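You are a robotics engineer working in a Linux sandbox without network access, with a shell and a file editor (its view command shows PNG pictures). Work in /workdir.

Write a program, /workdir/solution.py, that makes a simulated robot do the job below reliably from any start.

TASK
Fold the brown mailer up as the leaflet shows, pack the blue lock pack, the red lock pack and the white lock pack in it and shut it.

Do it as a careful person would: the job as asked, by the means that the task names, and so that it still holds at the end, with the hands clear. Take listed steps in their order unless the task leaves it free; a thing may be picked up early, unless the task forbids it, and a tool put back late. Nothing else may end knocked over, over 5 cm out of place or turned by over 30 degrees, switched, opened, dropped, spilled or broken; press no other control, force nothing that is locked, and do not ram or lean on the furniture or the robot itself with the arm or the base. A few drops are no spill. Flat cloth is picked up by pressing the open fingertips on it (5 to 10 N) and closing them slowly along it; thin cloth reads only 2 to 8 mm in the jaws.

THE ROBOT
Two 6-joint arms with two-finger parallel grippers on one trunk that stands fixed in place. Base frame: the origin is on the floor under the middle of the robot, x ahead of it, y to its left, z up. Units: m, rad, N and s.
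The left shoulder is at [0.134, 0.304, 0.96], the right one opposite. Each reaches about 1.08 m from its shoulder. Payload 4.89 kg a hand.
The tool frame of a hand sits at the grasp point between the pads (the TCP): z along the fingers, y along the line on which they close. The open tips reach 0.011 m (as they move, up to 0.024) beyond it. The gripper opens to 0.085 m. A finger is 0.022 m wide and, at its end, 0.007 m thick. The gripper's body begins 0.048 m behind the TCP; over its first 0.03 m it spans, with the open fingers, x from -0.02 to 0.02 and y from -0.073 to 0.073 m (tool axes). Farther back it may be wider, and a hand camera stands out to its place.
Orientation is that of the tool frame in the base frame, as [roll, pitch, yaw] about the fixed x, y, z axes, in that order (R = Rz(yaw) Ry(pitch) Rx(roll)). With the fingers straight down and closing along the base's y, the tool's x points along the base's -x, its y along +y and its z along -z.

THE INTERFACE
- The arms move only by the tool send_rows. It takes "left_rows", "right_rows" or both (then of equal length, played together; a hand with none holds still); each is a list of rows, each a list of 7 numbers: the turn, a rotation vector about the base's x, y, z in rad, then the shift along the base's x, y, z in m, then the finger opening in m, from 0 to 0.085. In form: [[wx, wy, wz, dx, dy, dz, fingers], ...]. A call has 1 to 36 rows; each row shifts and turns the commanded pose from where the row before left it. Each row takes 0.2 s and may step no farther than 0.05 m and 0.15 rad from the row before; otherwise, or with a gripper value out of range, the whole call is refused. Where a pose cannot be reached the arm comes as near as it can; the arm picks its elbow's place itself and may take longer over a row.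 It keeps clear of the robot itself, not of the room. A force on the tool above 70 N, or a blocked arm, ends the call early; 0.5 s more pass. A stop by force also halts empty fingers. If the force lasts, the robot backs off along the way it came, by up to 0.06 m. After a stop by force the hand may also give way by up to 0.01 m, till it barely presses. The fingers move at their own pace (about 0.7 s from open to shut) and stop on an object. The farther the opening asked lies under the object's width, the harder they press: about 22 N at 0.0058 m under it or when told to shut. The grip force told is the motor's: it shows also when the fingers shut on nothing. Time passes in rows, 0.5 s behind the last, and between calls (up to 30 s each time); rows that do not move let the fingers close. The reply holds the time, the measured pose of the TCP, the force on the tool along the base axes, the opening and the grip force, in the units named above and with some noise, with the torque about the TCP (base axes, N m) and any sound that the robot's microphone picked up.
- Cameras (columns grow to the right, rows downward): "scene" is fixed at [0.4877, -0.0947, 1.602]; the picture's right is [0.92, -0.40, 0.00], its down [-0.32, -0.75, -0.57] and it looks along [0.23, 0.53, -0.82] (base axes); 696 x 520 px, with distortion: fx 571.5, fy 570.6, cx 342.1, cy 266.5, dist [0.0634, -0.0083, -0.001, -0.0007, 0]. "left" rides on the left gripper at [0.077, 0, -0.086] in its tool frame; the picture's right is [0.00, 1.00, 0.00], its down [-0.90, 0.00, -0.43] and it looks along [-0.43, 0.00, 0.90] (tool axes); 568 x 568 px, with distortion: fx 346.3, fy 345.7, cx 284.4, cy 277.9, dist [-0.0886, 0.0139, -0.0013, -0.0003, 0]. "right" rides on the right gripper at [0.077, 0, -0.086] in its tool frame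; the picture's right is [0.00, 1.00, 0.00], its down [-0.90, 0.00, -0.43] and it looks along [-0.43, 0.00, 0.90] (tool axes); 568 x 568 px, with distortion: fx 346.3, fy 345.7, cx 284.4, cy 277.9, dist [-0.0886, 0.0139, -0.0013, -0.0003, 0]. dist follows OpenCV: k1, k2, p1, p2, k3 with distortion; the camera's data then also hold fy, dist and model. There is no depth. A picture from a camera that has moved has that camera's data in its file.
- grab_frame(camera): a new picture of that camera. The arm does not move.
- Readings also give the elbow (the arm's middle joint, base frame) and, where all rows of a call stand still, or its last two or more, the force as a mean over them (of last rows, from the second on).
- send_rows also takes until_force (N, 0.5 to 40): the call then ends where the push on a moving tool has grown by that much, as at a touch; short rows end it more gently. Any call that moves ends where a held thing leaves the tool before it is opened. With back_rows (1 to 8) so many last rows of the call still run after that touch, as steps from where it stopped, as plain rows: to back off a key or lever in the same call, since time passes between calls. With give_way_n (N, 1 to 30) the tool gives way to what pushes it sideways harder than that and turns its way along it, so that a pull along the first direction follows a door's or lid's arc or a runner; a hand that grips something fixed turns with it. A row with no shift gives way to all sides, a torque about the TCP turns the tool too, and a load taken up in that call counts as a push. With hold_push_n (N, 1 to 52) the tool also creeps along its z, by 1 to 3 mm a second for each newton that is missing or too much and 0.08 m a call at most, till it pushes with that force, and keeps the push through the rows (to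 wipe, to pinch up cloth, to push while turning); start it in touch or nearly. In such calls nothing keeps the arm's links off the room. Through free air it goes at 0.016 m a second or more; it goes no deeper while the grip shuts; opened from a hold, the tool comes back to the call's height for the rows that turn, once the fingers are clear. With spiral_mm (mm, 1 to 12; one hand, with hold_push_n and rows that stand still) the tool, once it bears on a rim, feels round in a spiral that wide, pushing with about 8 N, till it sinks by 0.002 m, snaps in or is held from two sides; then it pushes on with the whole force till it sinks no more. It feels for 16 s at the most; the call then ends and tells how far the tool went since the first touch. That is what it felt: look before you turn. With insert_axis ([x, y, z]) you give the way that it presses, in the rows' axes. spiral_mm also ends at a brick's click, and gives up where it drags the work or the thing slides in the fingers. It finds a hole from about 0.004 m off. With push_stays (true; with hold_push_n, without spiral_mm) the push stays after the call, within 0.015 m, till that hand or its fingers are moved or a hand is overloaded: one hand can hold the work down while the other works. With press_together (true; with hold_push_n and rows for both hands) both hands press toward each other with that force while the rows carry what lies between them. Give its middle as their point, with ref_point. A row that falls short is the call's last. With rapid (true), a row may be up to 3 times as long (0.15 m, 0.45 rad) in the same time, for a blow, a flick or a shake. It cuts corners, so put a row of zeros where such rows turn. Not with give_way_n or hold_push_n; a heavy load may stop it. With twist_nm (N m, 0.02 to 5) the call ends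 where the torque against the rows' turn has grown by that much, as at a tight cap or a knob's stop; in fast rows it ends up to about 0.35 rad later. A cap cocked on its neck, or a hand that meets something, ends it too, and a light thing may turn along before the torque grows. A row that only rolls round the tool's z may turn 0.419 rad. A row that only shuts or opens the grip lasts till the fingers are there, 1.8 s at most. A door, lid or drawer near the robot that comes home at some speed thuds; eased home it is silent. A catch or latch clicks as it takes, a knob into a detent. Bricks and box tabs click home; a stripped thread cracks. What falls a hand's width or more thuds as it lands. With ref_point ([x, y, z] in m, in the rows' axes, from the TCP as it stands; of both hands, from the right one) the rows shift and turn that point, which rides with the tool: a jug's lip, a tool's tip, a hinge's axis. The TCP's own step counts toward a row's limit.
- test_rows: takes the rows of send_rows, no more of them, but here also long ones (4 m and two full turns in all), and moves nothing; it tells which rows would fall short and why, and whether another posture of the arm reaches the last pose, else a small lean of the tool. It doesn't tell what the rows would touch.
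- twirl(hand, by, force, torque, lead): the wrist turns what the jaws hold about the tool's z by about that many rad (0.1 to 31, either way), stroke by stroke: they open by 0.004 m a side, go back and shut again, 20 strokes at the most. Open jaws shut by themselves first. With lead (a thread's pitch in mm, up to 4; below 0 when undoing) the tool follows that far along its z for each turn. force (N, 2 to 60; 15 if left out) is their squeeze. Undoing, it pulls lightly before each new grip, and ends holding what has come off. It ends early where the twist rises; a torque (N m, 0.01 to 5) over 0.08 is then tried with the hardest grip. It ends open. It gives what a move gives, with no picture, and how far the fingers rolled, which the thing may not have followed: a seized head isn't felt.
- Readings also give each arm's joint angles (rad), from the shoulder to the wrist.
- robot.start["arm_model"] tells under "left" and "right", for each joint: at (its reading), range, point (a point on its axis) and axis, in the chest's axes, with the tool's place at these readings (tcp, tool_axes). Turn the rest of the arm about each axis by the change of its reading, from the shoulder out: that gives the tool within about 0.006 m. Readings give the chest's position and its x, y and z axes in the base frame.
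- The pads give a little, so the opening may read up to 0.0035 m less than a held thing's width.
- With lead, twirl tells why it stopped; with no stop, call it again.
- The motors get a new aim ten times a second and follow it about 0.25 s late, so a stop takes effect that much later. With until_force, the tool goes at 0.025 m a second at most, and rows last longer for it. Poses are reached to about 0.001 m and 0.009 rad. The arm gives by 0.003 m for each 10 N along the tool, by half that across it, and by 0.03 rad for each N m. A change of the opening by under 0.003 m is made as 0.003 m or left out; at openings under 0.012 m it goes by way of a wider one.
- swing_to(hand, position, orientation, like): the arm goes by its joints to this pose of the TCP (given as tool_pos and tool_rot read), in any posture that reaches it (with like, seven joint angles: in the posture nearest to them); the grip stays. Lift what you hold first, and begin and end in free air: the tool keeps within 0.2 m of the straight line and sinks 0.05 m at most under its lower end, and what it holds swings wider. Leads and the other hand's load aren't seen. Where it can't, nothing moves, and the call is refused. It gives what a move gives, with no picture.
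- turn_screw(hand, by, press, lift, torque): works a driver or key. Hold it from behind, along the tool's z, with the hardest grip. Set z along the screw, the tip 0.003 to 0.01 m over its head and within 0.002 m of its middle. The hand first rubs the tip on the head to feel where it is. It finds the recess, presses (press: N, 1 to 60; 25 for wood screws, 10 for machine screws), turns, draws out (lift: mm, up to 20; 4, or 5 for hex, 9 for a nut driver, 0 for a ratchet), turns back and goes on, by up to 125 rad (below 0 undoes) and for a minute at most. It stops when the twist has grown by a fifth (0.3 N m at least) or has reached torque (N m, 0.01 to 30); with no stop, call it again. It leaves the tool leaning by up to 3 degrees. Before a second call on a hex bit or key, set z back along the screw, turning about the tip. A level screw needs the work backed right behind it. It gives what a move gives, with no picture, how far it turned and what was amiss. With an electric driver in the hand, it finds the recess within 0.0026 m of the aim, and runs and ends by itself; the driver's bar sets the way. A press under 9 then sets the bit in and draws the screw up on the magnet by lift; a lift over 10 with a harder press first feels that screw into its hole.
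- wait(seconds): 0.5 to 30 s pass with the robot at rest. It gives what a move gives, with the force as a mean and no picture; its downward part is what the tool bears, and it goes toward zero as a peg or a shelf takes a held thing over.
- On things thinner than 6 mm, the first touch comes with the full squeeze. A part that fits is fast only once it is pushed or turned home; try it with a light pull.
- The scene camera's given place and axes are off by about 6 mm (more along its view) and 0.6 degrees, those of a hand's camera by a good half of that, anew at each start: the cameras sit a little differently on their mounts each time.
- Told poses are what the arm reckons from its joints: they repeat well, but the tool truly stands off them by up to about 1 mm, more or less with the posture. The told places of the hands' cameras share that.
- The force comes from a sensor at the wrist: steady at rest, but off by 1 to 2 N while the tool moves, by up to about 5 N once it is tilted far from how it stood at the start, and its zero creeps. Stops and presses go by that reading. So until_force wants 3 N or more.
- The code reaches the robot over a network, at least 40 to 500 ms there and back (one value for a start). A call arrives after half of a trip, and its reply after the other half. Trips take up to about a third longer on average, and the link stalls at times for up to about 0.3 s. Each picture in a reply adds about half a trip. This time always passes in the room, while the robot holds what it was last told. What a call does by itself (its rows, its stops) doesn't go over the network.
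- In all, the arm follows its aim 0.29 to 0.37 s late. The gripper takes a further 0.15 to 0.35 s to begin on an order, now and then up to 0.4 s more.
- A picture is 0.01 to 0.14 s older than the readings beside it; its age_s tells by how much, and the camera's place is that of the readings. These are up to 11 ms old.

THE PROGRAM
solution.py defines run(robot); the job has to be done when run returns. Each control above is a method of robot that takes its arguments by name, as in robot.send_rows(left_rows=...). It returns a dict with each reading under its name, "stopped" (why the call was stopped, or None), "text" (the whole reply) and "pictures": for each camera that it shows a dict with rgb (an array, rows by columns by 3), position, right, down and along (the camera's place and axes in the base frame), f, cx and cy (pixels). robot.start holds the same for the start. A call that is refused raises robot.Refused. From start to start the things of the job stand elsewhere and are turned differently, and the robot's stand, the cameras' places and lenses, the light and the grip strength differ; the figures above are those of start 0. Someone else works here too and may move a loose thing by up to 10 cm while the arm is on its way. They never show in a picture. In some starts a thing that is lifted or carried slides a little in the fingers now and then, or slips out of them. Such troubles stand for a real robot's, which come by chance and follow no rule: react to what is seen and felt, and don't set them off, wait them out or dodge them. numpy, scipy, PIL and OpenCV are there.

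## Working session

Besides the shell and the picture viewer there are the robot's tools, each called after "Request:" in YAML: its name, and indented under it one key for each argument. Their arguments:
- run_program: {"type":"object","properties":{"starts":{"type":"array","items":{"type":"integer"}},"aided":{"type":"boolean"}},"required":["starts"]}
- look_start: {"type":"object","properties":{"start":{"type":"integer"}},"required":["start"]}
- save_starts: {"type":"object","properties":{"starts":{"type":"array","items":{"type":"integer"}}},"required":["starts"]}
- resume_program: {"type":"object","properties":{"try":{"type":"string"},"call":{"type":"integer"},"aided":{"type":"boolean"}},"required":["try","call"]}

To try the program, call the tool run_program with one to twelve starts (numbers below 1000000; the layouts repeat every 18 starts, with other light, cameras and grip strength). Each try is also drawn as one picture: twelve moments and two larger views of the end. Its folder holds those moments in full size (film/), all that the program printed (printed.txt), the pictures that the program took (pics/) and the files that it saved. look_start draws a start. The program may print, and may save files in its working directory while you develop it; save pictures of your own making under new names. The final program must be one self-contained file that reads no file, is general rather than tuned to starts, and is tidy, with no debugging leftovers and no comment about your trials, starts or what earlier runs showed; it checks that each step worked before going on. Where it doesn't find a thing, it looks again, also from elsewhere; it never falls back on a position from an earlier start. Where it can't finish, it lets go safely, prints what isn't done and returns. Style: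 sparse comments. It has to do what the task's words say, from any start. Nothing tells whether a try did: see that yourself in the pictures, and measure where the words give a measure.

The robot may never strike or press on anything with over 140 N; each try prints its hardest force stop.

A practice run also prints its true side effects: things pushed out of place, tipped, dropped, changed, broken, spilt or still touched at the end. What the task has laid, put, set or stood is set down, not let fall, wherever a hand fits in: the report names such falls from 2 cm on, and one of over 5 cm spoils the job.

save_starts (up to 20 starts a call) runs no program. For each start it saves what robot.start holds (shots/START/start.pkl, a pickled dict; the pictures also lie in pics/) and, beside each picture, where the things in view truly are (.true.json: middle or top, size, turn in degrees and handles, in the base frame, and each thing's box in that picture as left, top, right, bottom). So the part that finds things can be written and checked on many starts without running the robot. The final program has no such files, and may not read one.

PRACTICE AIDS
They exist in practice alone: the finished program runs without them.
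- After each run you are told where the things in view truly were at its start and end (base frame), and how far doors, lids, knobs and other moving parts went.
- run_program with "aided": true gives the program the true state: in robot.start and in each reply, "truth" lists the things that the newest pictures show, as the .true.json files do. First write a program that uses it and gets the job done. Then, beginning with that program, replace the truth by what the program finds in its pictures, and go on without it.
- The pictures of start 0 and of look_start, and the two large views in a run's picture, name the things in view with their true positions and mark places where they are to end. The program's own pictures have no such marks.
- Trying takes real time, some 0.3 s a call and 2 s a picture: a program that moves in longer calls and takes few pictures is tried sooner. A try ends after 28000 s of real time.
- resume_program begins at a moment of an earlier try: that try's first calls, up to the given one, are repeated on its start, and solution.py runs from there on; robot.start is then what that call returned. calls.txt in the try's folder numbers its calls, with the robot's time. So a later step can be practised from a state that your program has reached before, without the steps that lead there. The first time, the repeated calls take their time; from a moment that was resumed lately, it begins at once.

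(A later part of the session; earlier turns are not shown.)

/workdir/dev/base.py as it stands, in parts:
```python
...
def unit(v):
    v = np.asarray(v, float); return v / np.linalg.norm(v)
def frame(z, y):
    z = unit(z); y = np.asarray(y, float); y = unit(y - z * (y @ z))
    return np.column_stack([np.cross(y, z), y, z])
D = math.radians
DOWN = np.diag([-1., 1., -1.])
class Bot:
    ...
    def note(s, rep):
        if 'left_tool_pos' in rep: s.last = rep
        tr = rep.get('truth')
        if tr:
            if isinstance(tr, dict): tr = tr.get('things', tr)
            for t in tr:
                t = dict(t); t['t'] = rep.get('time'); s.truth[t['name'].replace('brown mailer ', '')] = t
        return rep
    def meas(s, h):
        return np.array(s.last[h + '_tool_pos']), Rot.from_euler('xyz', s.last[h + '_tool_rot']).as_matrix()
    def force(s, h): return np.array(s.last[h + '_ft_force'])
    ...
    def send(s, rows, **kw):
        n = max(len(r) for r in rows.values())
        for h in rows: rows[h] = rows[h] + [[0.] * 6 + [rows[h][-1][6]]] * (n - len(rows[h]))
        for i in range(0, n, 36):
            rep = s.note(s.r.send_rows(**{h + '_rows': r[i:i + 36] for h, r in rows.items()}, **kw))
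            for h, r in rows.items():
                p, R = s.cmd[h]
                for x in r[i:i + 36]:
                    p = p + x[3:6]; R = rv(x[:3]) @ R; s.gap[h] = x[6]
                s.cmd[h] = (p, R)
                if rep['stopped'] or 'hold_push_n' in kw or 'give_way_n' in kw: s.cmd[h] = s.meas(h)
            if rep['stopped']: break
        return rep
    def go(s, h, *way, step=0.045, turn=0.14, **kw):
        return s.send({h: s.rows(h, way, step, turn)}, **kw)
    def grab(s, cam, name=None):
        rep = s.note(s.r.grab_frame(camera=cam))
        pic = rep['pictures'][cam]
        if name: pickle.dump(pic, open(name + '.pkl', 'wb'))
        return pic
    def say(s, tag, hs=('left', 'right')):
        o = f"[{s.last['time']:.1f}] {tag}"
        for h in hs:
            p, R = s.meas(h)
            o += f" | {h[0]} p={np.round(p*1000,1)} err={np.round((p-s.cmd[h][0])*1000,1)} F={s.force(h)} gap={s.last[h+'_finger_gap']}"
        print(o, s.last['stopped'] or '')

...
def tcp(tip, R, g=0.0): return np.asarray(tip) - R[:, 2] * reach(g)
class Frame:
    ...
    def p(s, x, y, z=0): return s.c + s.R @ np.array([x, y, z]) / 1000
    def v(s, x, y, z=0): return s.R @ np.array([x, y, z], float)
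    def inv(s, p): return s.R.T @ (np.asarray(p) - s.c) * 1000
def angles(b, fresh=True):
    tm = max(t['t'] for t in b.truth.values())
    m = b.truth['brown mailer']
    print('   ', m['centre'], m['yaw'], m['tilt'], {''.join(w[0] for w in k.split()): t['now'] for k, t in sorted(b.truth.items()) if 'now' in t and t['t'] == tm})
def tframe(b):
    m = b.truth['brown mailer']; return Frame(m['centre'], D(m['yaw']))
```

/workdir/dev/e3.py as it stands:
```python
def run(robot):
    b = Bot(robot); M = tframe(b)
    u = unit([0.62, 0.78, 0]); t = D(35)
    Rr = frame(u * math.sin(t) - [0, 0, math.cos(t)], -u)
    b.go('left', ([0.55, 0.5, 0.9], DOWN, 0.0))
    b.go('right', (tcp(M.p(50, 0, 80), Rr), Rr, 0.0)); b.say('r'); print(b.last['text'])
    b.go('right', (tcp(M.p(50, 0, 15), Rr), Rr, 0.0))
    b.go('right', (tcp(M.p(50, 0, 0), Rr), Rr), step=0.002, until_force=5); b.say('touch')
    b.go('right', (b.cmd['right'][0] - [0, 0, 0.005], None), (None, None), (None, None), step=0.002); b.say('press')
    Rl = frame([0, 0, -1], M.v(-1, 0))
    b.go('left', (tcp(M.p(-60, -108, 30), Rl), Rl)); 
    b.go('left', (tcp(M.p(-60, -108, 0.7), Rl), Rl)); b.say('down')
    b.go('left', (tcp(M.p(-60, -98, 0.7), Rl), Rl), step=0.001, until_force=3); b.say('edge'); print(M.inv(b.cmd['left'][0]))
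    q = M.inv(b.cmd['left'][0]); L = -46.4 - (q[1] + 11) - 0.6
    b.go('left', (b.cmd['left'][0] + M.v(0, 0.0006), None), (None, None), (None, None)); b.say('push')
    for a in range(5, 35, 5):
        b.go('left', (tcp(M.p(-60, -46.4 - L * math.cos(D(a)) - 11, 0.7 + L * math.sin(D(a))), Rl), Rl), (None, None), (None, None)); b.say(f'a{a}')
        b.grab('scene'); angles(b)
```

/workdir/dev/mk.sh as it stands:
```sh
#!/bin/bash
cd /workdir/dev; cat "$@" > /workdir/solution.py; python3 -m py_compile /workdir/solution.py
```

Request:
run_program:
  starts: [0]
  aided: true

```text
start 0: the program crashed; ended at 19 s after 11 calls; force stops 0; side effects: sample mailer is still touched; picture: runs/004_start0/film.png
truly, at the start (base frame, m): brown mailer middle [0.656, 0.376, 0.741], turned -103.0 degrees; blue lock pack middle [0.774, 0.618, 0.751], turned -153.0 degrees; brown mailer inside top [0.66, 0.376, 0.743], turned -103.0 degrees; red lock pack middle [0.704, 0.088, 0.751], turned 175.0 degrees; white lock pack middle [0.865, 0.224, 0.751], turned -52.0 degrees; brown mailer left front ear middle [0.612, 0.493, 0.741], turned to -0.0 degrees (shut 90.0, open 0.0); brown mailer left wall top middle [0.686, 0.512, 0.741], turned to -0.0 degrees (shut 90.0, open 0.0); brown mailer left inner wall middle [0.692, 0.537, 0.741], turned to 0.0 degrees (shut 90.0, open 0.0); brown mailer left outer wall middle [0.68, 0.486, 0.741], turned to -0.0 degrees (shut 90.0, open 0.0); brown mailer front wall middle [0.588, 0.392, 0.741], turned to 0.0 degrees (shut 90.0, open 0.0); brown mailer left back ear middle [0.745, 0.464, 0.741], turned to 0.0 degrees (shut 90.0, open 0.0); brown mailer right front ear middle [0.566, 0.289, 0.741], turned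 to -0.0 degrees (shut 90.0, open 0.0); brown mailer back wall middle [0.724, 0.361, 0.741], turned to -0.0 degrees (shut 90.0, open 0.0); black rotor middle [0.667, -0.035, 0.749], turned -78.0 degrees; brown mailer right inner wall middle [0.62, 0.215, 0.741], turned to 0.0 degrees (shut 90.0, open 0.0); brown mailer right outer wall middle [0.632, 0.267, 0.741], turned to -0.0 degrees (shut 90.0, open 0.0)
truly, at the end (base frame, m): brown mailer middle [0.658, 0.376, 0.741], turned -104.0 degrees; blue lock pack middle [0.774, 0.618, 0.751], turned -153.0 degrees; brown mailer inside top [0.662, 0.375, 0.743], turned -104.0 degrees; red lock pack middle [0.704, 0.088, 0.751], turned 175.0 degrees; white lock pack middle [0.865, 0.224, 0.751], turned -52.0 degrees; brown mailer right outer wall middle [0.631, 0.267, 0.742], turned to 0.0 degrees (shut 90.0, open 0.0); brown mailer left front ear middle [0.616, 0.494, 0.742], turned to 0.0 degrees (shut 90.0, open 0.0); brown mailer front wall middle [0.59, 0.392, 0.742], turned to 0.0 degrees (shut 90.0, open 0.0); brown mailer right front ear middle [0.566, 0.29, 0.742], turned to 0.0 degrees (shut 90.0, open 0.0); brown mailer right wall top middle [0.625, 0.241, 0.742], turned to -0.0 degrees (shut 90.0, open 0.0); brown mailer right back ear middle [0.7, 0.258, 0.742], turned to 0.0 degrees (shut 90.0, open 0.0); brown mailer back wall middle [0.726, 0.359, 0.741], turned to 0.0 degrees (shut 90.0, open 0.0); brown mailer right inner wall middle [0.619, 0.216, 0.742], turned to -0.0 degrees (shut 90.0, open 0.0); brown mailer left outer wall middle [0.684, 0.485, 0.742], turned to 0.0 degrees (shut 90.0, open 0.0); brown mailer left wall top middle [0.69, 0.511, 0.742], turned to -0.0 degrees (shut 90.0, open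 0.0); brown mailer right lid wing middle [0.771, 0.252, 0.742], turned to 0.0 degrees (shut 90.0, open 0.0)
truly, parts that move: brown mailer left front ear turns from 90 (shut) to 0 (open) degrees: -0 at the start, -0 to -0 on the way, 0 at the end; brown mailer left wall top turns from 90 (shut) to 0 (open) degrees: -0 at the start, -0 to -0 on the way, -0 at the end; brown mailer left inner wall turns from 90 (shut) to 0 (open) degrees: 0 at the start, 0 to 0 on the way, -0 at the end; brown mailer left outer wall turns from 90 (shut) to 0 (open) degrees: -0 at the start, -0 to -0 on the way, 0 at the end; brown mailer front wall turns from 90 (shut) to 0 (open) degrees: 0 at the start, 0 to 0 on the way, 0 at the end; brown mailer left back ear turns from 90 (shut) to 0 (open) degrees: 0 at the start, 0 to 0 on the way, 0 at the end; brown mailer right front ear turns from 90 (shut) to 0 (open) degrees: -0 at the start, -0 to -0 on the way, 0 at the end; brown mailer back wall turns from 90 (shut) to 0 (open) degrees: -0 at the start, -0 to -0 on the way, 0 at the end
ce: [0.0, 0.3, 0.0]
left_moment: [-0.06, 0.03, 0.01]
left_finger_gap: 0.0
left_grasp_force: 16.5
left_joint angles: [-0.435, 0.159, 0.0, 2.063, 2.218, 1.573, -0.435]
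left_elbow: [0.1238, 0.4421, 1.38]
right_tool_pos: [0.6356, 0.3164, 0.8389]
right_tool_rot: [-2.532, -0.002, -0.67]
right_ft_force: [-0.7, -1.1, -1.0]
right_moment: [0.21, -0.12, 0.02]
right_finger_gap: 0.0
right_grasp_force: 17.9
right_joint angles: [0.74, 1.03, 0.0, 1.072, 2.704, 1.48, -1.705]
right_elbow: [0.3239, -0.169, 1.179]
right joints allow a turn about the tool's z of: [4.712, -1.222]
chest position: [0.0002, 0.0001, 0.9599]
chest axes: [[1.0, 0.0, -0.0001], [0.0, 1.0, 0.0], [0.0001, 0.0, 1.0]]
[9.5] touch | l p=[550.  499.8 899.6] err=[ 0.  -0.2 -0.4] F=[0.1 0.3 0.1] gap=0.0 | r p=[636.1 316.5 764.5] err=[0. 0. 0.] F=[-0.3 -0.6  0.3] gap=0.0 stopped in row 8 (right hand): the force on the tool changed by as much as was asked; the commanded pose now lies on the row's line, as far along as the tool got
[11.3] press | l p=[549.8 499.7 899.7] err=[-0.2 -0.3 -0.3] F=[0.  0.2 0.1] gap=0.0 | r p=[635.6 316.4 763.9] err=[-0.5 -0.1  4.4] F=[-1.6 -1.8  6.6] gap=0.0 
[13.7] down | l p=[564.7 458.5 765.1] err=[ 0.4 -0.3  0.4] F=[0.2 0.2 0.4] gap=0.0 | r p=[635.7 316.4 763.9] err=[-0.4 -0.1  4.4] F=[-1.5 -1.7  6.8] gap=0.0 
[15.9] edge | l p=[569.4 457.9 764.5] err=[0. 0. 0.] F=[ 0.1  0.3 -0.1] gap=0.0 | r p=[636.3 316.2 764.6] err=[ 0.2 -0.3  5.1] F=[0.1 0.2 0.6] gap=0.0 stopped in row 8 (left hand): the force on the tool changed by as much as was asked; the commanded pose now lies on the row's line, as far along as the tool got
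[ -60.320147   -102.80393896   24.5       ]
[17.3] push | l p=[570.  457.7 764.6] err=[ 0.  -0.1  0.1] F=[-0.5  0.7  0.4] gap=0.0 | r p=[636.3 316.1 764.6] err=[ 0.2 -0.4  5.1] F=[-0.1 -0.8  0.8] gap=0.0 
[18.7] a5 | l p=[570.2 457.7 768.6] err=[ 0.1  0.3 -0. ] F=[ 0.   0.4 -0.3] gap=0.0 | r p=[636.3 316.1 764.6] err=[ 0.2 -0.4  5.1] F=[-0.1 -0.9  0.7] gap=0.0 
Traceback (most recent call last):
  File "solution.py", line 103, in run
    b.grab('scene'); angles(b)
                     ~~~~~~^^^
  File "solution.py", line 81, in angles
    tm = max(t['t'] for t in b.truth.values())
TypeError: '>' not supported between instances of 'NoneType' and 'NoneType'
```

```bash
cd /workdir && python3 - <<'E'
s=open('dev/base.py').read()
s=s.replace("t['t'] = rep.get('time')","t['t'] = s.n").replace("        tr = rep.get('truth')\n","        tr = rep.get('truth'); s.n += 1\n")
s=s.replace("""                if rep['stopped'] or 'hold_push_n' in kw or 'give_way_n' in kw: s.cmd[h] = s.meas(h)
""","""                if 'hold_push_n' in kw or 'give_way_n' in kw: s.cmd[h] = s.meas(h)
            if rep['stopped']: s.cmd = {h: s.meas(h) for h in s.cmd}
""")
open('dev/base.py','w').write(s)
s=open('dev/e3.py').read()
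s=s.replace("b.go('right', (b.cmd['right'][0] - [0, 0, 0.005], None), (None, None), (None, None), step=0.002); b.say('press')","b.go('right', *[(None, None)] * 8, hold_push_n=20, push_stays=True); b.say('press'); print(b.last['text'])")
s=s.replace("b.go('right', (tcp(M.p(50, 0, 80), Rr), Rr, 0.0)); b.say('r'); print(b.last['text'])","b.go('right', (tcp(M.p(50, 0, 80), Rr), Rr, 0.0))")
open('dev/e3.py','w').write(s)
E
dev/mk.sh base.py e3.py
```

```text
(no output)
```

Request:
run_program:
  starts: [0]
  aided: true

```text
start 0: the program ran to its end; ended at 28 s after 21 calls; force stops 0; side effects: sample mailer is still touched; picture: runs/005_start0/film.png
truly, at the start (base frame, m): brown mailer middle [0.656, 0.376, 0.741], turned -103.0 degrees; blue lock pack middle [0.774, 0.618, 0.751], turned -153.0 degrees; brown mailer inside top [0.66, 0.376, 0.743], turned -103.0 degrees; red lock pack middle [0.704, 0.088, 0.751], turned 175.0 degrees; white lock pack middle [0.865, 0.224, 0.751], turned -52.0 degrees; brown mailer left front ear middle [0.612, 0.493, 0.741], turned to -0.0 degrees (shut 90.0, open 0.0); brown mailer left wall top middle [0.686, 0.512, 0.741], turned to -0.0 degrees (shut 90.0, open 0.0); brown mailer left inner wall middle [0.692, 0.537, 0.741], turned to 0.0 degrees (shut 90.0, open 0.0); brown mailer left outer wall middle [0.68, 0.486, 0.741], turned to -0.0 degrees (shut 90.0, open 0.0); brown mailer front wall middle [0.588, 0.392, 0.741], turned to 0.0 degrees (shut 90.0, open 0.0); brown mailer left back ear middle [0.745, 0.464, 0.741], turned to 0.0 degrees (shut 90.0, open 0.0); brown mailer right front ear middle [0.566, 0.289, 0.741], turned to -0.0 degrees (shut 90.0, open 0.0); brown mailer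 back wall middle [0.724, 0.361, 0.741], turned to -0.0 degrees (shut 90.0, open 0.0); black rotor middle [0.667, -0.035, 0.749], turned -78.0 degrees; brown mailer right inner wall middle [0.62, 0.215, 0.741], turned to 0.0 degrees (shut 90.0, open 0.0); brown mailer right outer wall middle [0.632, 0.267, 0.741], turned to -0.0 degrees (shut 90.0, open 0.0)
truly, at the end (base frame, m): brown mailer middle [0.661, 0.382, 0.741], turned -103.0 degrees; blue lock pack middle [0.774, 0.618, 0.751], turned -153.0 degrees; brown mailer inside top [0.665, 0.381, 0.743], turned -103.0 degrees; red lock pack middle [0.704, 0.088, 0.751], turned 175.0 degrees; white lock pack middle [0.865, 0.224, 0.751], turned -52.0 degrees; brown mailer right outer wall middle [0.636, 0.273, 0.742], turned to 0.0 degrees (shut 90.0, open 0.0); brown mailer left front ear middle [0.617, 0.5, 0.742], turned to 0.0 degrees (shut 90.0, open 0.0); brown mailer front wall middle [0.593, 0.398, 0.742], turned to 0.5 degrees (shut 90.0, open 0.0); brown mailer right front ear middle [0.571, 0.296, 0.742], turned to 0.0 degrees (shut 90.0, open 0.0); brown mailer right wall top middle [0.63, 0.247, 0.742], turned to -0.0 degrees (shut 90.0, open 0.0); brown mailer right back ear middle [0.705, 0.265, 0.742], turned to 0.0 degrees (shut 90.0, open 0.0); brown mailer back wall middle [0.729, 0.367, 0.742], turned to 0.0 degrees (shut 90.0, open 0.0); brown mailer right inner wall middle [0.624, 0.222, 0.742], turned to -0.0 degrees (shut 90.0, open 0.0); brown mailer left outer wall middle [0.686, 0.492, 0.742], turned to 0.0 degrees (shut 90.0, open 0.0); brown mailer left wall top middle [0.692, 0.518, 0.742], turned to -0.0 degrees (shut 90.0, open 0.0); brown mailer right lid wing middle [0.776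, 0.26, 0.742], turned to 0.0 degrees (shut 90.0, open 0.0)
truly, parts that move: brown mailer left front ear turns from 90 (shut) to 0 (open) degrees: -0 at the start, -0 to -0 on the way, 0 at the end; brown mailer left wall top turns from 90 (shut) to 0 (open) degrees: -0 at the start, -0 to -0 on the way, -0 at the end; brown mailer left inner wall turns from 90 (shut) to 0 (open) degrees: 0 at the start, 0 to 0 on the way, 0 at the end; brown mailer left outer wall turns from 90 (shut) to 0 (open) degrees: -0 at the start, -0 to -0 on the way, 0 at the end; brown mailer front wall turns from 90 (shut) to 0 (open) degrees: 0 at the start, 0 to 0.5 on the way, 0.5 at the end; brown mailer left back ear turns from 90 (shut) to 0 (open) degrees: 0 at the start, 0 to 0 on the way, 0 at the end; brown mailer right front ear turns from 90 (shut) to 0 (open) degrees: -0 at the start, -0 to -0 on the way, 0 at the end; brown mailer back wall turns from 90 (shut) to 0 (open) degrees: -0 at the start, -0 to -0 on the way, 0 at the end
[0.1 0.2 0. ] F=[-4.2 -6.  17.5] gap=0.0 
[16.8] edge | l p=[570.9 457.  765. ] err=[0. 0. 0.] F=[0.2 0.2 0. ] gap=0.0 | r p=[640.2 322.1 763.4] err=[0. 0. 0.] F=[-3.8 -5.2 17.2] gap=0.0 stopped in row 10 (left hand): the force on the tool changed by as much as was asked; the commanded pose now lies on the row's line, as far along as the tool got
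[ -59.78064052 -101.13992792   25.        ]
[18.2] push | l p=[570.8 457.  765. ] err=[-0.7  0.1  0. ] F=[0.2 0.1 0. ] gap=0.0 | r p=[640.2 322.2 763.4] err=[0.  0.1 0. ] F=[-5.3 -6.8 19.4] gap=0.0 
[19.6] a5 | l p=[571.2 457.4 768.7] err=[-0.5  0.4  0.2] F=[ 0.4  0.3 -0.1] gap=0.0 | r p=[640.2 322.2 763.4] err=[0.  0.1 0. ] F=[-5.4 -6.5 19.5] gap=0.0 
    [0.661, 0.382, 0.741] -103.0 0 {'bw': 0.0, 'fw': 0.5, 'lfe': 0.0, 'low': 0.0, 'lwt': -0.0, 'rbe': 0.0, 'rfe': 0.0, 'riw': -0.0, 'rlw': 0.0, 'row': 0.0, 'rwt': -0.0}
[21.2] a10 | l p=[571.9 457.6 772.1] err=[-0.3  0.7 -0.1] F=[0.1 0.2 0. ] gap=0.0 | r p=[640.3 322.2 763.4] err=[0.1 0.1 0. ] F=[-5.1 -6.7 19.2] gap=0.0 
    [0.661, 0.382, 0.741] -103.0 0 {'bw': 0.0, 'fw': 0.5, 'lfe': 0.0, 'low': 0.0, 'lwt': -0.0, 'rbe': 0.0, 'rfe': 0.0, 'riw': -0.0, 'rlw': 0.0, 'row': 0.0, 'rwt': -0.0}
[22.8] a15 | l p=[572.4 457.4 775.9] err=[-0.6  0.7  0. ] F=[ 0.   0.1 -0.3] gap=0.0 | r p=[640.3 322.3 763.4] err=[0.1 0.2 0. ] F=[-4.9 -6.2 19.4] gap=0.0 
    [0.661, 0.382, 0.741] -103.0 0 {'bw': 0.0, 'fw': 0.5, 'lfe': 0.0, 'low': 0.0, 'lwt': -0.0, 'rbe': 0.0, 'rfe': 0.0, 'riw': -0.0, 'rlw': 0.0, 'row': 0.0, 'rwt': -0.0}
[24.4] a20 | l p=[574.  457.1 779.5] err=[-0.1  0.6  0. ] F=[ 0.3  0.1 -0.3] gap=0.0 | r p=[640.3 322.3 763.4] err=[0.1 0.2 0. ] F=[-5.  -6.3 19.3] gap=0.0 
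    [0.661, 0.382, 0.741] -103.0 0 {'bw': 0.0, 'fw': 0.5, 'lfe': 0.0, 'low': 0.0, 'lwt': -0.0, 'rbe': 0.0, 'rfe': 0.0, 'riw': -0.0, 'rlw': 0.0, 'row': 0.0, 'rwt': -0.0}
[25.9] a25 | l p=[574.6 456.3 782.9] err=[-0.9  0.1 -0. ] F=[ 0.3  0.4 -0.2] gap=0.0 | r p=[640.3 322.3 763.4] err=[0.1 0.2 0. ] F=[-4.9 -6.2 19.6] gap=0.0 
    [0.661, 0.382, 0.741] -103.0 0 {'bw': 0.0, 'fw': 0.5, 'lfe': 0.0, 'low': 0.0, 'lwt': -0.0, 'rbe': 0.0, 'rfe': 0.0, 'riw': -0.0, 'rlw': 0.0, 'row': 0.0, 'rwt': -0.0}
[27.5] a30 | l p=[576.6 456.1 786.4] err=[-0.6  0.3  0.1] F=[0.2 0.4 0.1] gap=0.0 | r p=[640.7 322.4 763.2] err=[ 0.5  0.3 -0.2] F=[-4.7 -6.4 19.1] gap=0.0 
    [0.661, 0.382, 0.741] -103.0 0 {'bw': 0.0, 'fw': 0.5, 'lfe': 0.0, 'low': 0.0, 'lwt': -0.0, 'rbe': 0.0, 'rfe': 0.0, 'riw': -0.0, 'rlw': 0.0, 'row': 0.0, 'rwt': -0.0}
```

```bash
cd /workdir && cat > dev/e3.py <<'E'
S2 = [(None, None)] * 2
def run(robot):
    b = Bot(robot); M = tframe(b)
    u = unit([0.62, 0.78, 0]); t = D(35)
    Rr = frame(u * math.sin(t) - [0, 0, math.cos(t)], -u)
    b.go('left', ([0.55, 0.5, 0.9], DOWN, 0.0))
    b.go('right', (tcp(M.p(50, 0, 80), Rr), Rr, 0.0))
    b.go('right', (tcp(M.p(50, 0, 15), Rr), Rr, 0.0))
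    for z in (6, 4, 2, 0, -2, -4, -6):
        b.go('right', (tcp(M.p(50, 0, z), Rr), Rr), *S2); b.say(f'press {z}', ['right'])
    b.grab('scene'); angles(b); M = tframe(b)
    Rl = frame([0, 0, -1], M.v(-1, 0))
    b.go('left', (tcp(M.p(-30, -108, 30), Rl), Rl)); 
    b.go('left', (tcp(M.p(-30, -108, 0.5), Rl), Rl)); b.say('down', ['left'])
    for y in range(-105, -96):
        b.go('left', (tcp(M.p(-30, y, 0.5), Rl), Rl), *S2); b.say(f'y {y}', ['left'])
        if np.linalg.norm(b.force('left')) > 6: break
    L = -46.4 - (y + 11)
    for a in range(5, 65, 5):
        b.go('left', (tcp(M.p(-30, -46.4 - L * math.cos(D(a)) - 11, 0.5 + L * math.sin(D(a))), Rl), Rl), *S2); b.say(f'a{a}', ['left'])
        b.grab('scene'); angles(b)
    b.go('left', (tcp(M.p(-30, -130, 40), Rl), Rl), *S2); b.grab('scene'); angles(b)
    robot.wait(seconds=10); b.grab('scene'); angles(b)
E
dev/mk.sh base.py e3.py
```

```text
(no output)
```

Request:
run_program:
  starts: [0]
  aided: true

```text
start 0: the program ran to its end; ended at 59 s after 47 calls; force stops 0; side effects: sample mailer is still touched; picture: runs/006_start0/film.png
truly, at the start (base frame, m): brown mailer middle [0.656, 0.376, 0.741], turned -103.0 degrees; blue lock pack middle [0.774, 0.618, 0.751], turned -153.0 degrees; brown mailer inside top [0.66, 0.376, 0.743], turned -103.0 degrees; red lock pack middle [0.704, 0.088, 0.751], turned 175.0 degrees; white lock pack middle [0.865, 0.224, 0.751], turned -52.0 degrees; brown mailer left front ear middle [0.612, 0.493, 0.741], turned to -0.0 degrees (shut 90.0, open 0.0); brown mailer left wall top middle [0.686, 0.512, 0.741], turned to -0.0 degrees (shut 90.0, open 0.0); brown mailer left inner wall middle [0.692, 0.537, 0.741], turned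 to 0.0 degrees (shut 90.0, open 0.0); brown mailer left outer wall middle [0.68, 0.486, 0.741], turned to -0.0 degrees (shut 90.0, open 0.0); brown mailer front wall middle [0.588, 0.392, 0.741], turned to 0.0 degrees (shut 90.0, open 0.0); brown mailer left back ear middle [0.745, 0.464, 0.741], turned to 0.0 degrees (shut 90.0, open 0.0); brown mailer right front ear middle [0.566, 0.289, 0.741], turned to -0.0 degrees (shut 90.0, open 0.0); brown mailer back wall middle [0.724, 0.361, 0.741], turned to -0.0 degrees (shut 90.0, open 0.0); black rotor middle [0.667, -0.035, 0.749], turned -78.0 degrees; brown mailer right inner wall middle [0.62, 0.215, 0.741], turned to 0.0 degrees (shut 90.0, open 0.0); brown mailer right outer wall middle [0.632, 0.267, 0.741], turned to -0.0 degrees (shut 90.0, open 0.0)
truly, at the end (base frame, m): brown mailer middle [0.659, 0.376, 0.741], turned -104.0 degrees; blue lock pack middle [0.774, 0.618, 0.751], turned -153.0 degrees; brown mailer inside top [0.663, 0.375, 0.743], turned -104.0 degrees; red lock pack middle [0.704, 0.088, 0.751], turned 175.0 degrees; white lock pack middle [0.865, 0.224, 0.751], turned -52.0 degrees; brown mailer right outer wall middle [0.632, 0.267, 0.742], turned to 0.0 degrees (shut 90.0, open 0.0); brown mailer right front ear middle [0.567, 0.291, 0.742], turned to 0.0 degrees (shut 90.0, open 0.0); brown mailer right wall top middle [0.625, 0.241, 0.742], turned to -0.0 degrees (shut 90.0, open 0.0); brown mailer right back ear middle [0.7, 0.258, 0.742], turned to 0.0 degrees (shut 90.0, open 0.0); brown mailer front wall middle [0.591, 0.393, 0.742], turned to 1.3 degrees (shut 90.0, open 0.0); brown mailer back wall middle [0.727, 0.359, 0.741], turned to 0.0 degrees (shut 90.0, open 0.0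); brown mailer right inner wall middle [0.619, 0.216, 0.742], turned to -0.0 degrees (shut 90.0, open 0.0); brown mailer left front ear middle [0.617, 0.494, 0.742], turned to 0.0 degrees (shut 90.0, open 0.0); brown mailer right lid wing middle [0.771, 0.252, 0.741], turned to 0.0 degrees (shut 90.0, open 0.0); brown mailer lid middle [0.793, 0.342, 0.741], turned to -0.0 degrees (shut 90.0, open 0.0); brown mailer left outer wall middle [0.686, 0.485, 0.741], turned to -0.0 degrees (shut 90.0, open 0.0)
truly, parts that move: brown mailer left front ear turns from 90 (shut) to 0 (open) degrees: -0 at the start, -0 to -0 on the way, 0 at the end; brown mailer left wall top turns from 90 (shut) to 0 (open) degrees: -0 at the start, -0 to -0 on the way, -0 at the end; brown mailer left inner wall turns from 90 (shut) to 0 (open) degrees: 0 at the start, 0 to 0 on the way, 0 at the end; brown mailer left outer wall turns from 90 (shut) to 0 (open) degrees: -0 at the start, -0 to -0 on the way, -0 at the end; brown mailer front wall turns from 90 (shut) to 0 (open) degrees: 0 at the start, 0 to 1.9 on the way, 1.3 at the end; brown mailer left back ear turns from 90 (shut) to 0 (open) degrees: 0 at the start, 0 to 0 on the way, 0 at the end; brown mailer right front ear turns from 90 (shut) to 0 (open) degrees: -0 at the start, -0 to -0 on the way, 0 at the end; brown mailer back wall turns from 90 (shut) to 0 (open) degrees: -0 at the start, -0 to -0 on the way, 0 at the end
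 0.0, 'fw': 1.3, 'lfe': 0.0, 'low': 0.0, 'lwt': -0.0, 'rbe': 0.0, 'rfe': 0.0, 'riw': -0.0, 'rlw': 0.0, 'row': 0.0, 'rwt': -0.0}
[35.5] a25 | l p=[568.8 426.4 782.9] err=[-0.4 -0.4  0.4] F=[ 0.1  0.1 -0.1] gap=0.0 
    [0.659, 0.376, 0.741] -104.0 0 {'bw': 0.0, 'fw': 1.3, 'lfe': 0.0, 'low': 0.0, 'lwt': -0.0, 'rbe': 0.0, 'rfe': 0.0, 'riw': -0.0, 'rlw': 0.0, 'row': 0.0, 'rwt': -0.0}
[37.1] a30 | l p=[570.9 426.4 786.4] err=[ 0.  -0.   0.6] F=[ 0.1  0.4 -0.5] gap=0.0 
    [0.659, 0.376, 0.741] -104.0 0 {'bw': 0.0, 'fw': 1.3, 'lfe': 0.0, 'low': 0.0, 'lwt': -0.0, 'rbe': 0.0, 'rfe': 0.0, 'riw': -0.0, 'rlw': 0.0, 'row': 0.0, 'rwt': -0.0}
[38.7] a35 | l p=[572.6 426.1 788.8] err=[-0.2  0.1 -0.1] F=[ 0.   0.  -0.2] gap=0.0 
    [0.659, 0.376, 0.741] -104.0 0 {'bw': 0.0, 'fw': 1.3, 'lfe': 0.0, 'low': 0.0, 'lwt': -0.0, 'rbe': 0.0, 'rfe': 0.0, 'riw': -0.0, 'rlw': 0.0, 'row': 0.0, 'rwt': -0.0}
[40.2] a40 | l p=[574.9 425.5 791.8] err=[-0.1  0.  -0.1] F=[ 0.1  0.3 -0.2] gap=0.0 
    [0.659, 0.376, 0.741] -104.0 0 {'bw': 0.0, 'fw': 1.3, 'lfe': 0.0, 'low': 0.0, 'lwt': -0.0, 'rbe': 0.0, 'rfe': 0.0, 'riw': -0.0, 'rlw': 0.0, 'row': 0.0, 'rwt': -0.0}
[41.8] a45 | l p=[577.2 424.8 794.2] err=[-0.3 -0.1 -0.4] F=[-0.1  0.4 -0.1] gap=0.0 
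    [0.659, 0.376, 0.741] -104.0 0 {'bw': 0.0, 'fw': 1.3, 'lfe': 0.0, 'low': 0.0, 'lwt': -0.0, 'rbe': 0.0, 'rfe': 0.0, 'riw': -0.0, 'rlw': 0.0, 'row': 0.0, 'rwt': -0.0}
[43.4] a50 | l p=[580.  424.3 796.8] err=[-0.1 -0.  -0.3] F=[ 0.3  0.1 -0.3] gap=0.0 
    [0.659, 0.376, 0.741] -104.0 0 {'bw': 0.0, 'fw': 1.3, 'lfe': 0.0, 'low': 0.0, 'lwt': -0.0, 'rbe': 0.0, 'rfe': 0.0, 'riw': -0.0, 'rlw': 0.0, 'row': 0.0, 'rwt': -0.0}
[44.9] a55 | l p=[583.2 423.8 799.3] err=[ 0.2  0.2 -0.1] F=[0.1 0.1 0. ] gap=0.0 
    [0.659, 0.376, 0.741] -104.0 0 {'bw': 0.0, 'fw': 1.3, 'lfe': 0.0, 'low': 0.0, 'lwt': -0.0, 'rbe': 0.0, 'rfe': 0.0, 'riw': -0.0, 'rlw': 0.0, 'row': 0.0, 'rwt': -0.0}
[46.5] a60 | l p=[586.2 422.7 801.8] err=[ 0.1 -0.2  0.4] F=[ 0.2  0.4 -0.3] gap=0.0 
    [0.659, 0.376, 0.741] -104.0 0 {'bw': 0.0, 'fw': 1.3, 'lfe': 0.0, 'low': 0.0, 'lwt': -0.0, 'rbe': 0.0, 'rfe': 0.0, 'riw': -0.0, 'rlw': 0.0, 'row': 0.0, 'rwt': -0.0}
    [0.659, 0.376, 0.741] -104.0 0 {'bw': 0.0, 'fw': 1.3, 'lfe': 0.0, 'low': 0.0, 'l': -0.0, 'rbe': 0.0, 'rfe': 0.0, 'riw': -0.0, 'rlw': 0.0, 'row': 0.0, 'rwt': -0.0}
    [0.659, 0.376, 0.741] -104.0 0 {'bw': 0.0, 'fw': 1.3, 'lfe': 0.0, 'low': -0.0, 'l': -0.0, 'rbe': 0.0, 'rfe': 0.0, 'riw': -0.0, 'rlw': 0.0, 'row': 0.0, 'rwt': -0.0}
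```

```bash
cd /workdir && cut -c1-130 $(ls -d runs/* | tail -1)/printed.txt | head -30
```

```text
[8.4] press 6 | r p=[636.  316.2 765.2] err=[-0.2 -0.3 -0.5] F=[-0.5 -0.4 -1. ] gap=0.0 
[9.8] press 4 | r p=[635.9 316.5 764.7] err=[-0.3 -0.   1. ] F=[-0.5 -0.2  1.7] gap=0.0 
[11.2] press 2 | r p=[635.9 316.4 764.4] err=[-0.3 -0.1  2.7] F=[-0.8 -1.   4. ] gap=0.0 
[12.6] press 0 | r p=[635.8 316.3 763.9] err=[-0.4 -0.2  4.2] F=[-1.2 -1.7  6.9] gap=0.0 
[14.0] press -2 | r p=[635.8 316.3 763.5] err=[-0.4 -0.2  5.8] F=[-2.1 -2.2 10.3] gap=0.0 
[15.4] press -4 | r p=[635.8 316.3 763.4] err=[-0.4 -0.2  7.7] F=[-2.3 -2.8 12.3] gap=0.0 
[16.8] press -6 | r p=[635.8 316.2 763.4] err=[-0.4 -0.3  9.7] F=[-2.9 -3.3 15.1] gap=0.0 
    [0.656, 0.376, 0.741] -103.0 0 {'bw': 0.0, 'fw': 0.0, 'lfe': -0.0, 'low': -0.0, 'l': -0.0, 'rbe': 0.0, 'rfe': 0.0, 'riw': -0.0
[19.4] down | l p=[557.3 428.9 764.9] err=[-0.2 -0.6  0.4] F=[0.3 0.4 0.4] gap=0.0 
[20.8] y -105 | l p=[560.  428.5 765.2] err=[-0.4 -0.4  0.7] F=[ 0.  -0.2  0. ] gap=0.0 
[22.2] y -104 | l p=[560.7 428.3 764.7] err=[-0.7 -0.3  0.2] F=[-2.   1.6  0.3] gap=0.0 
[23.6] y -103 | l p=[561.7 428.2 764.9] err=[-0.7 -0.2  0.4] F=[-2.   1.2  1. ] gap=0.0 
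[25.0] y -102 | l p=[562.  428.3 764.9] err=[-1.4  0.1  0.4] F=[-2.7 -0.2  0.1] gap=0.0 
[26.4] y -101 | l p=[562.7 428.3 764.9] err=[-1.6  0.3  0.4] F=[-4.6  3.3  0.5] gap=0.0 
[27.8] y -100 | l p=[564.2 428.3 765.1] err=[-1.1  0.6  0.6] F=[-5.   3.2  2.5] gap=0.0 
[29.2] a5 | l p=[564.5 427.9 768.3] err=[-1.   0.2  0.1] F=[-2.9  0.6 -0.3] gap=0.0 
    [0.659, 0.376, 0.741] -104.0 0 {'bw': 0.0, 'fw': 1.9, 'lfe': 0.0, 'low': 0.0, 'lwt': -0.0, 'rbe': 0.0, 'rfe': 0.0, 'riw': -0.0
[30.8] a10 | l p=[566.1 427.9 772.3] err=[0.2 0.3 0.4] F=[-0.2  0.3 -0.2] gap=0.0 
    [0.659, 0.376, 0.741] -104.0 0 {'bw': 0.0, 'fw': 1.3, 'lfe': 0.0, 'low': 0.0, 'lwt': -0.0, 'rbe': 0.0, 'rfe': 0.0, 'riw': -0.0
[32.4] a15 | l p=[566.8 427.4 775.7] err=[0.1 0.  0.2] F=[0.1 0.3 0. ] gap=0.0 
    [0.659, 0.376, 0.741] -104.0 0 {'bw': 0.0, 'fw': 1.3, 'lfe': 0.0, 'low': 0.0, 'lwt': -0.0, 'rbe': 0.0, 'rfe': 0.0, 'riw': -0.0
[33.9] a20 | l p=[567.6 426.8 778.9] err=[-0.2 -0.3 -0.2] F=[ 0.4  0.2 -0.3] gap=0.0 
    [0.659, 0.376, 0.741] -104.0 0 {'bw': 0.0, 'fw': 1.3, 'lfe': 0.0, 'low': 0.0, 'lwt': -0.0, 'rbe': 0.0, 'rfe': 0.0, 'riw': -0.0
[35.5] a25 | l p=[568.8 426.4 782.9] err=[-0.4 -0.4  0.4] F=[ 0.1  0.1 -0.1] gap=0.0 
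    [0.659, 0.376, 0.741] -104.0 0 {'bw': 0.0, 'fw': 1.3, 'lfe': 0.0, 'low': 0.0, 'lwt': -0.0, 'rbe': 0.0, 'rfe': 0.0, 'riw': -0.0
[37.1] a30 | l p=[570.9 426.4 786.4] err=[ 0.  -0.   0.6] F=[ 0.1  0.4 -0.5] gap=0.0 
    [0.659, 0.376, 0.741] -104.0 0 {'bw': 0.0, 'fw': 1.3, 'lfe': 0.0, 'low': 0.0, 'lwt': -0.0, 'rbe': 0.0, 'rfe': 0.0, 'riw': -0.0
[38.7] a35 | l p=[572.6 426.1 788.8] err=[-0.2  0.1 -0.1] F=[ 0.   0.  -0.2] gap=0.0 
    [0.659, 0.376, 0.741] -104.0 0 {'bw': 0.0, 'fw': 1.3, 'lfe': 0.0, 'low': 0.0, 'lwt': -0.0, 'rbe': 0.0, 'rfe': 0.0, 'riw': -0.0
[40.2] a40 | l p=[574.9 425.5 791.8] err=[-0.1  0.  -0.1] F=[ 0.1  0.3 -0.2] gap=0.0 
```

```bash
cd /workdir && python3 - <<'E'
s=open('dev/base.py').read()
s=s[:s.index('def angles')]+'''def angles(b, only=None):
    tm = max(t['t'] for t in b.truth.values())
    m = b.truth['brown mailer']
    a = {''.join(w[0] for w in k.split()): t['now'] for k, t in sorted(b.truth.items()) if 'now' in t and t['t'] == tm}
    print('   ', m['centre'], m['yaw'], m['tilt'], ' '.join(f'{k}={v}' for k, v in a.items() if abs(v) > 0.2))
def tframe(b):
    m = b.truth['brown mailer']; return Frame(m['centre'], D(m['yaw']))
S2 = [(None, None)] * 2
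'''
open('dev/base.py','w').write(s)
E
cat > dev/e4.py <<'E'
def run(robot):
    b = Bot(robot); M = tframe(b)
    Rl = frame([0, 0, -1], M.v(0, -1))
    Rl = frame(M.v(math.sin(D(15)), 0, -math.cos(D(15))), M.v(0, -1))
    b.go('left', (tcp(M.p(-45, 10, 60), Rl), Rl, 0.0))
    b.go('left', (tcp(M.p(-45, 10, 8), Rl), Rl, 0.0))
    b.go('left', (tcp(M.p(-45, 10, -4), Rl), Rl), *S2, step=0.004); b.say('hold', ['left'])
    u = unit([0.75, 0.66, 0]); t = D(55)
    Rr = frame(u * math.sin(t) - [0, 0, math.cos(t)], -u)
    b.go('right', (tcp(M.p(70, -130, 60), Rr), Rr, 0.0))
    b.go('right', (tcp(M.p(70, -125, -20), Rr), Rr, 0.0)); b.say('r', ['right'])
    b.grab('scene')
    # closed tips, tilted: the upper side carries the edge
    for y, z in [(-88, -20), (-85, -12), (-83, -6), (-81, 0), (-79, 4), (-75, 8), (-70, 12), (-66, 18), (-60, 22), (-55, 25), (-50, 28), (-45, 30), (-40, 30)]:
        b.go('right', (tcp(M.p(70, y, z), Rr), Rr), *S2, *S2); print(y, z, M.R.T @ b.last['right_mean force'], end='')
        b.grab('scene'); angles(b)
        if y in (-79, -66, -50, -40):
            b.go('right', (tcp(M.p(70, y - 45, z), Rr), Rr), *S2, *S2); print('off', M.R.T @ b.last['right_mean force'], end=''); b.grab('scene'); angles(b)
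            b.go('right', (tcp(M.p(70, y - 45, z - 8), Rr), Rr))
    robot.wait(seconds=20); b.grab('scene'); angles(b)
E
dev/mk.sh base.py e4.py
```

```text
(no output)
```

Request:
run_program:
  starts: [0]
  aided: true

```text
start 0: the program ran to its end; ended at 71 s after 46 calls; force stops 0; side effects: sample mailer is still touched; picture: runs/007_start0/film.png
truly, at the start (base frame, m): brown mailer middle [0.656, 0.376, 0.741], turned -103.0 degrees; blue lock pack middle [0.774, 0.618, 0.751], turned -153.0 degrees; brown mailer inside top [0.66, 0.376, 0.743], turned -103.0 degrees; red lock pack middle [0.704, 0.088, 0.751], turned 175.0 degrees; white lock pack middle [0.865, 0.224, 0.751], turned -52.0 degrees; brown mailer left front ear middle [0.612, 0.493, 0.741], turned to -0.0 degrees (shut 90.0, open 0.0); brown mailer left wall top middle [0.686, 0.512, 0.741], turned to -0.0 degrees (shut 90.0, open 0.0); brown mailer left inner wall middle [0.692, 0.537, 0.741], turned to 0.0 degrees (shut 90.0, open 0.0); brown mailer left outer wall middle [0.68, 0.486, 0.741], turned to -0.0 degrees (shut 90.0, open 0.0); brown mailer front wall middle [0.588, 0.392, 0.741], turned to 0.0 degrees (shut 90.0, open 0.0); brown mailer left back ear middle [0.745, 0.464, 0.741], turned to 0.0 degrees (shut 90.0, open 0.0); brown mailer right front ear middle [0.566, 0.289, 0.741], turned to -0.0 degrees (shut 90.0, open 0.0); brown mailer back wall middle [0.724, 0.361, 0.741], turned to -0.0 degrees (shut 90.0, open 0.0); black rotor middle [0.667, -0.035, 0.749], turned -78.0 degrees; brown mailer right inner wall middle [0.62, 0.215, 0.741], turned to 0.0 degrees (shut 90.0, open 0.0); brown mailer right outer wall middle [0.632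, 0.267, 0.741], turned to -0.0 degrees (shut 90.0, open 0.0)
truly, at the end (base frame, m): brown mailer middle [0.668, 0.375, 0.741], turned -94.0 degrees; blue lock pack middle [0.774, 0.618, 0.751], turned -153.0 degrees; brown mailer inside top [0.672, 0.375, 0.743], turned -94.0 degrees; red lock pack middle [0.704, 0.088, 0.751], turned 175.0 degrees; white lock pack middle [0.865, 0.224, 0.751], turned -52.0 degrees; brown mailer left outer wall middle [0.676, 0.487, 0.742], turned to 0.8 degrees (shut 90.0, open 0.0); brown mailer right front ear middle [0.592, 0.276, 0.744], turned to -0.0 degrees (shut 90.0, open 0.0); brown mailer back wall middle [0.738, 0.37, 0.742], turned to 0.0 degrees (shut 90.0, open 0.0); brown mailer left back ear middle [0.744, 0.474, 0.742], turned to 1.4 degrees (shut 90.0, open 0.0); brown mailer left wall top middle [0.678, 0.514, 0.742], turned to -0.0 degrees (shut 90.0, open 0.0); brown mailer front wall middle [0.598, 0.38, 0.744], turned to 5.4 degrees (shut 90.0, open 0.0); brown mailer left front ear middle [0.608, 0.485, 0.744], turned to 0.0 degrees (shut 90.0, open 0.0); brown mailer left inner wall middle [0.68, 0.54, 0.743], turned to -0.0 degrees (shut 90.0, open 0.0); brown mailer right outer wall middle [0.659, 0.263, 0.742], turned to 0.1 degrees (shut 90.0, open 0.0); brown mailer left lid wing middle [0.814, 0.458, 0.742], turned to 1.2 degrees (shut 90.0, open 0.0); brown mailer right wall top middle [0.657, 0.237, 0.742], turned to -0.0 degrees (shut 90.0, open 0.0)
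truly, parts that move: brown mailer left front ear turns from 90 (shut) to 0 (open) degrees: -0 at the start, -0 to -0 on the way, 0 at the end; brown mailer left wall top turns from 90 (shut) to 0 (open) degrees: -0 at the start, -0 to -0 on the way, -0 at the end; brown mailer left inner wall turns from 90 (shut) to 0 (open) degrees: 0 at the start, 0 to 0 on the way, -0 at the end; brown mailer left outer wall turns from 90 (shut) to 0 (open) degrees: -0 at the start, -0 to 1.7 on the way, 0.8 at the end; brown mailer front wall turns from 90 (shut) to 0 (open) degrees: 0 at the start, 0 to 24.2 on the way, 5.4 at the end; brown mailer left back ear turns from 90 (shut) to 0 (open) degrees: 0 at the start, 0 to 1.6 on the way, 1.4 at the end; brown mailer right front ear turns from 90 (shut) to 0 (open) degrees: -0 at the start, -0 to -0 on the way, -0 at the end; brown mailer back wall turns from 90 (shut) to 0 (open) degrees: -0 at the start, -0 to -0 on the way, 0 at the end
[5.8] hold | l p=[677.  423.4 768.3] err=[-0.3 -0.2  9.1] F=[-5.5 -1.9 22.2] gap=0.0 
[11.6] r | r p=[503.1 322.  734.5] err=[-0.6 -0.9  0.7] F=[ 0.2 -1.1 -1.7] gap=0.0 
-88 -20 [ 1.53831423 -2.92902532 -2.57      ]    [0.658, 0.376, 0.741] -101.0 0 fw=1.4
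-85 -12 [ 4.02831539 -3.53441298 -5.28      ]    [0.66, 0.376, 0.741] -100.0 0 fw=9.5
-83 -6 [ 4.57248384 -3.62430566 -6.68      ]    [0.661, 0.376, 0.742] -100.0 1 fw=14.5 lbe=0.5 low=0.6
-81 0 [ 4.5769954 -3.7772097 -6.77     ]    [0.661, 0.376, 0.744] -100.0 1 fw=18.9 lbe=1.2 low=1.4
-79 4 [ 2.8544344  -2.31728381 -7.16      ]    [0.662, 0.376, 0.744] -99.0 2 fw=24.2 lbe=1.6 low=1.7
off [ 1.40083085  0.46708986 -2.04      ]    [0.662, 0.376, 0.741] -99.0 0 fw=8.2 lbe=1.4 llw=1.2 low=1.1
-75 8 [ 3.4416068  -5.39405623 -0.86      ]    [0.668, 0.375, 0.741] -95.0 0 fw=5.4 lbe=1.4 llw=1.2 low=0.8
-70 12 [ 1.06136785 -0.32969422 -2.4       ]    [0.668, 0.375, 0.741] -94.0 0 fw=5.4 lbe=1.4 llw=1.2 low=0.8
-66 18 [ 1.1902604  -0.04336101 -2.44      ]    [0.668, 0.375, 0.741] -94.0 0 fw=5.4 lbe=1.4 low=0.8
off [ 1.48703284  0.40488683 -1.89      ]    [0.668, 0.375, 0.741] -94.0 0 fw=5.4 lbe=1.4 llw=1.2 low=0.8
-60 22 [ 1.10257963 -0.19702324 -1.62      ]    [0.668, 0.375, 0.741] -94.0 0 fw=5.4 lbe=1.4 low=0.8
-55 25 [ 1.04036406 -0.14980859 -2.02      ]    [0.668, 0.375, 0.741] -94.0 0 fw=5.4 lbe=1.4 low=0.8
-50 28 [ 1.04108465  0.158249   -1.96      ]    [0.668, 0.375, 0.741] -94.0 0 fw=5.4 lbe=1.4 low=0.8
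off [ 1.28089874  0.54203176 -1.71      ]    [0.668, 0.375, 0.741] -94.0 0 fw=5.4 lbe=1.4 llw=1.2 low=0.8
-45 30 [ 0.61985601  0.07126375 -2.        ]    [0.668, 0.375, 0.741] -94.0 0 fw=5.4 lbe=1.4 low=0.8
-40 30 [ 0.7622707   0.03230148 -1.83      ]    [0.668, 0.375, 0.741] -94.0 0 fw=5.4 lbe=1.4 low=0.8
off [ 1.1699772   0.44458222 -2.05      ]    [0.668, 0.375, 0.741] -94.0 0 fw=5.4 lbe=1.4 llw=1.2 low=0.8
    [0.668, 0.375, 0.741] -94.0 0 fw=5.4 lbe=1.4 llw=1.2 low=0.8
```

```bash
cd /workdir && cat > dev/e5.py <<'E'
def run(robot):
    b = Bot(robot); M = tframe(b); h = 'left'
    R0 = frame([0, 0, -1], M.v(-1, 0))
    b.go(h, (tcp(M.p(0, 20, 60), R0, .085), R0, .085))
    b.go(h, (tcp(M.p(0, 20, 6), R0, .085), R0))
    b.go(h, (tcp(M.p(0, 20, 0), R0, .085), R0), *S2, step=0.004); b.say('press', [h])
    N = Frame([0.575 + 0.0464, 0.36], D(-90)); R1 = frame([0, 0, -1], N.v(-1, 0))
    b.go(h, (tcp(N.p(0, 20, 0), R1, .085), R1), *S2, step=0.008, turn=0.05); b.say('drag', [h])
    b.go(h, (tcp(N.p(0, 20, 60), R1, .085), R1)); b.grab('scene'); angles(b); M = tframe(b)
    def pose(a, d, g=0.003):
        e = M.v(0, -math.cos(D(a)), math.sin(D(a))); n = M.v(0, math.sin(D(a)), math.cos(D(a)))
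        R = frame(-e, n)
        return tcp(M.p(-35, -46.4, 1.5) + e * d / 1000, R, g), R
    b.go(h, (pose(80, 110)[0], pose(80, 0)[1], 0.03), pose(40, 110), pose(0, 80)); b.say('pre', [h]); print(b.last['left_joint angles'])
    b.go(h, pose(0, 14), step=0.02); b.go(h, (None, None, 0.0), *S2); b.say('pinch', [h]); b.grab('scene')
    def rep(a):
        F = np.array(b.last['left_mean force']); Mo = np.array(b.last['left_moment']) + np.cross(b.meas(h)[0] - M.p(-35, -46.4, 1.5), F)
        print(a, np.round(M.R.T @ F, 1), np.round(M.R.T @ Mo, 2), end=''); b.grab('scene'); angles(b)
    a0 = 0
    for a in (0, 5, 10, 20, 30, 45, 60, 'r', 75, 90, 'r', 105, 'r', 120, 'r'):
        if a == 'r':
            b.go(h, (None, None, 0.05), *S2, *S2); rep('open')
            robot.wait(seconds=10); rep('wait')
            b.go(h, (None, None, 0.0), *S2, *S2); continue
        b.go(h, *[pose(x, 14) for x in np.linspace(a0, a, 5)[1:]], *S2, *S2); a0 = a; rep(a)
    b.go(h, (None, None, 0.05), *S2, *S2); b.go(h, pose(120, 90)); rep('end')
E
dev/mk.sh base.py e5.py
```

```text
(no output)
```

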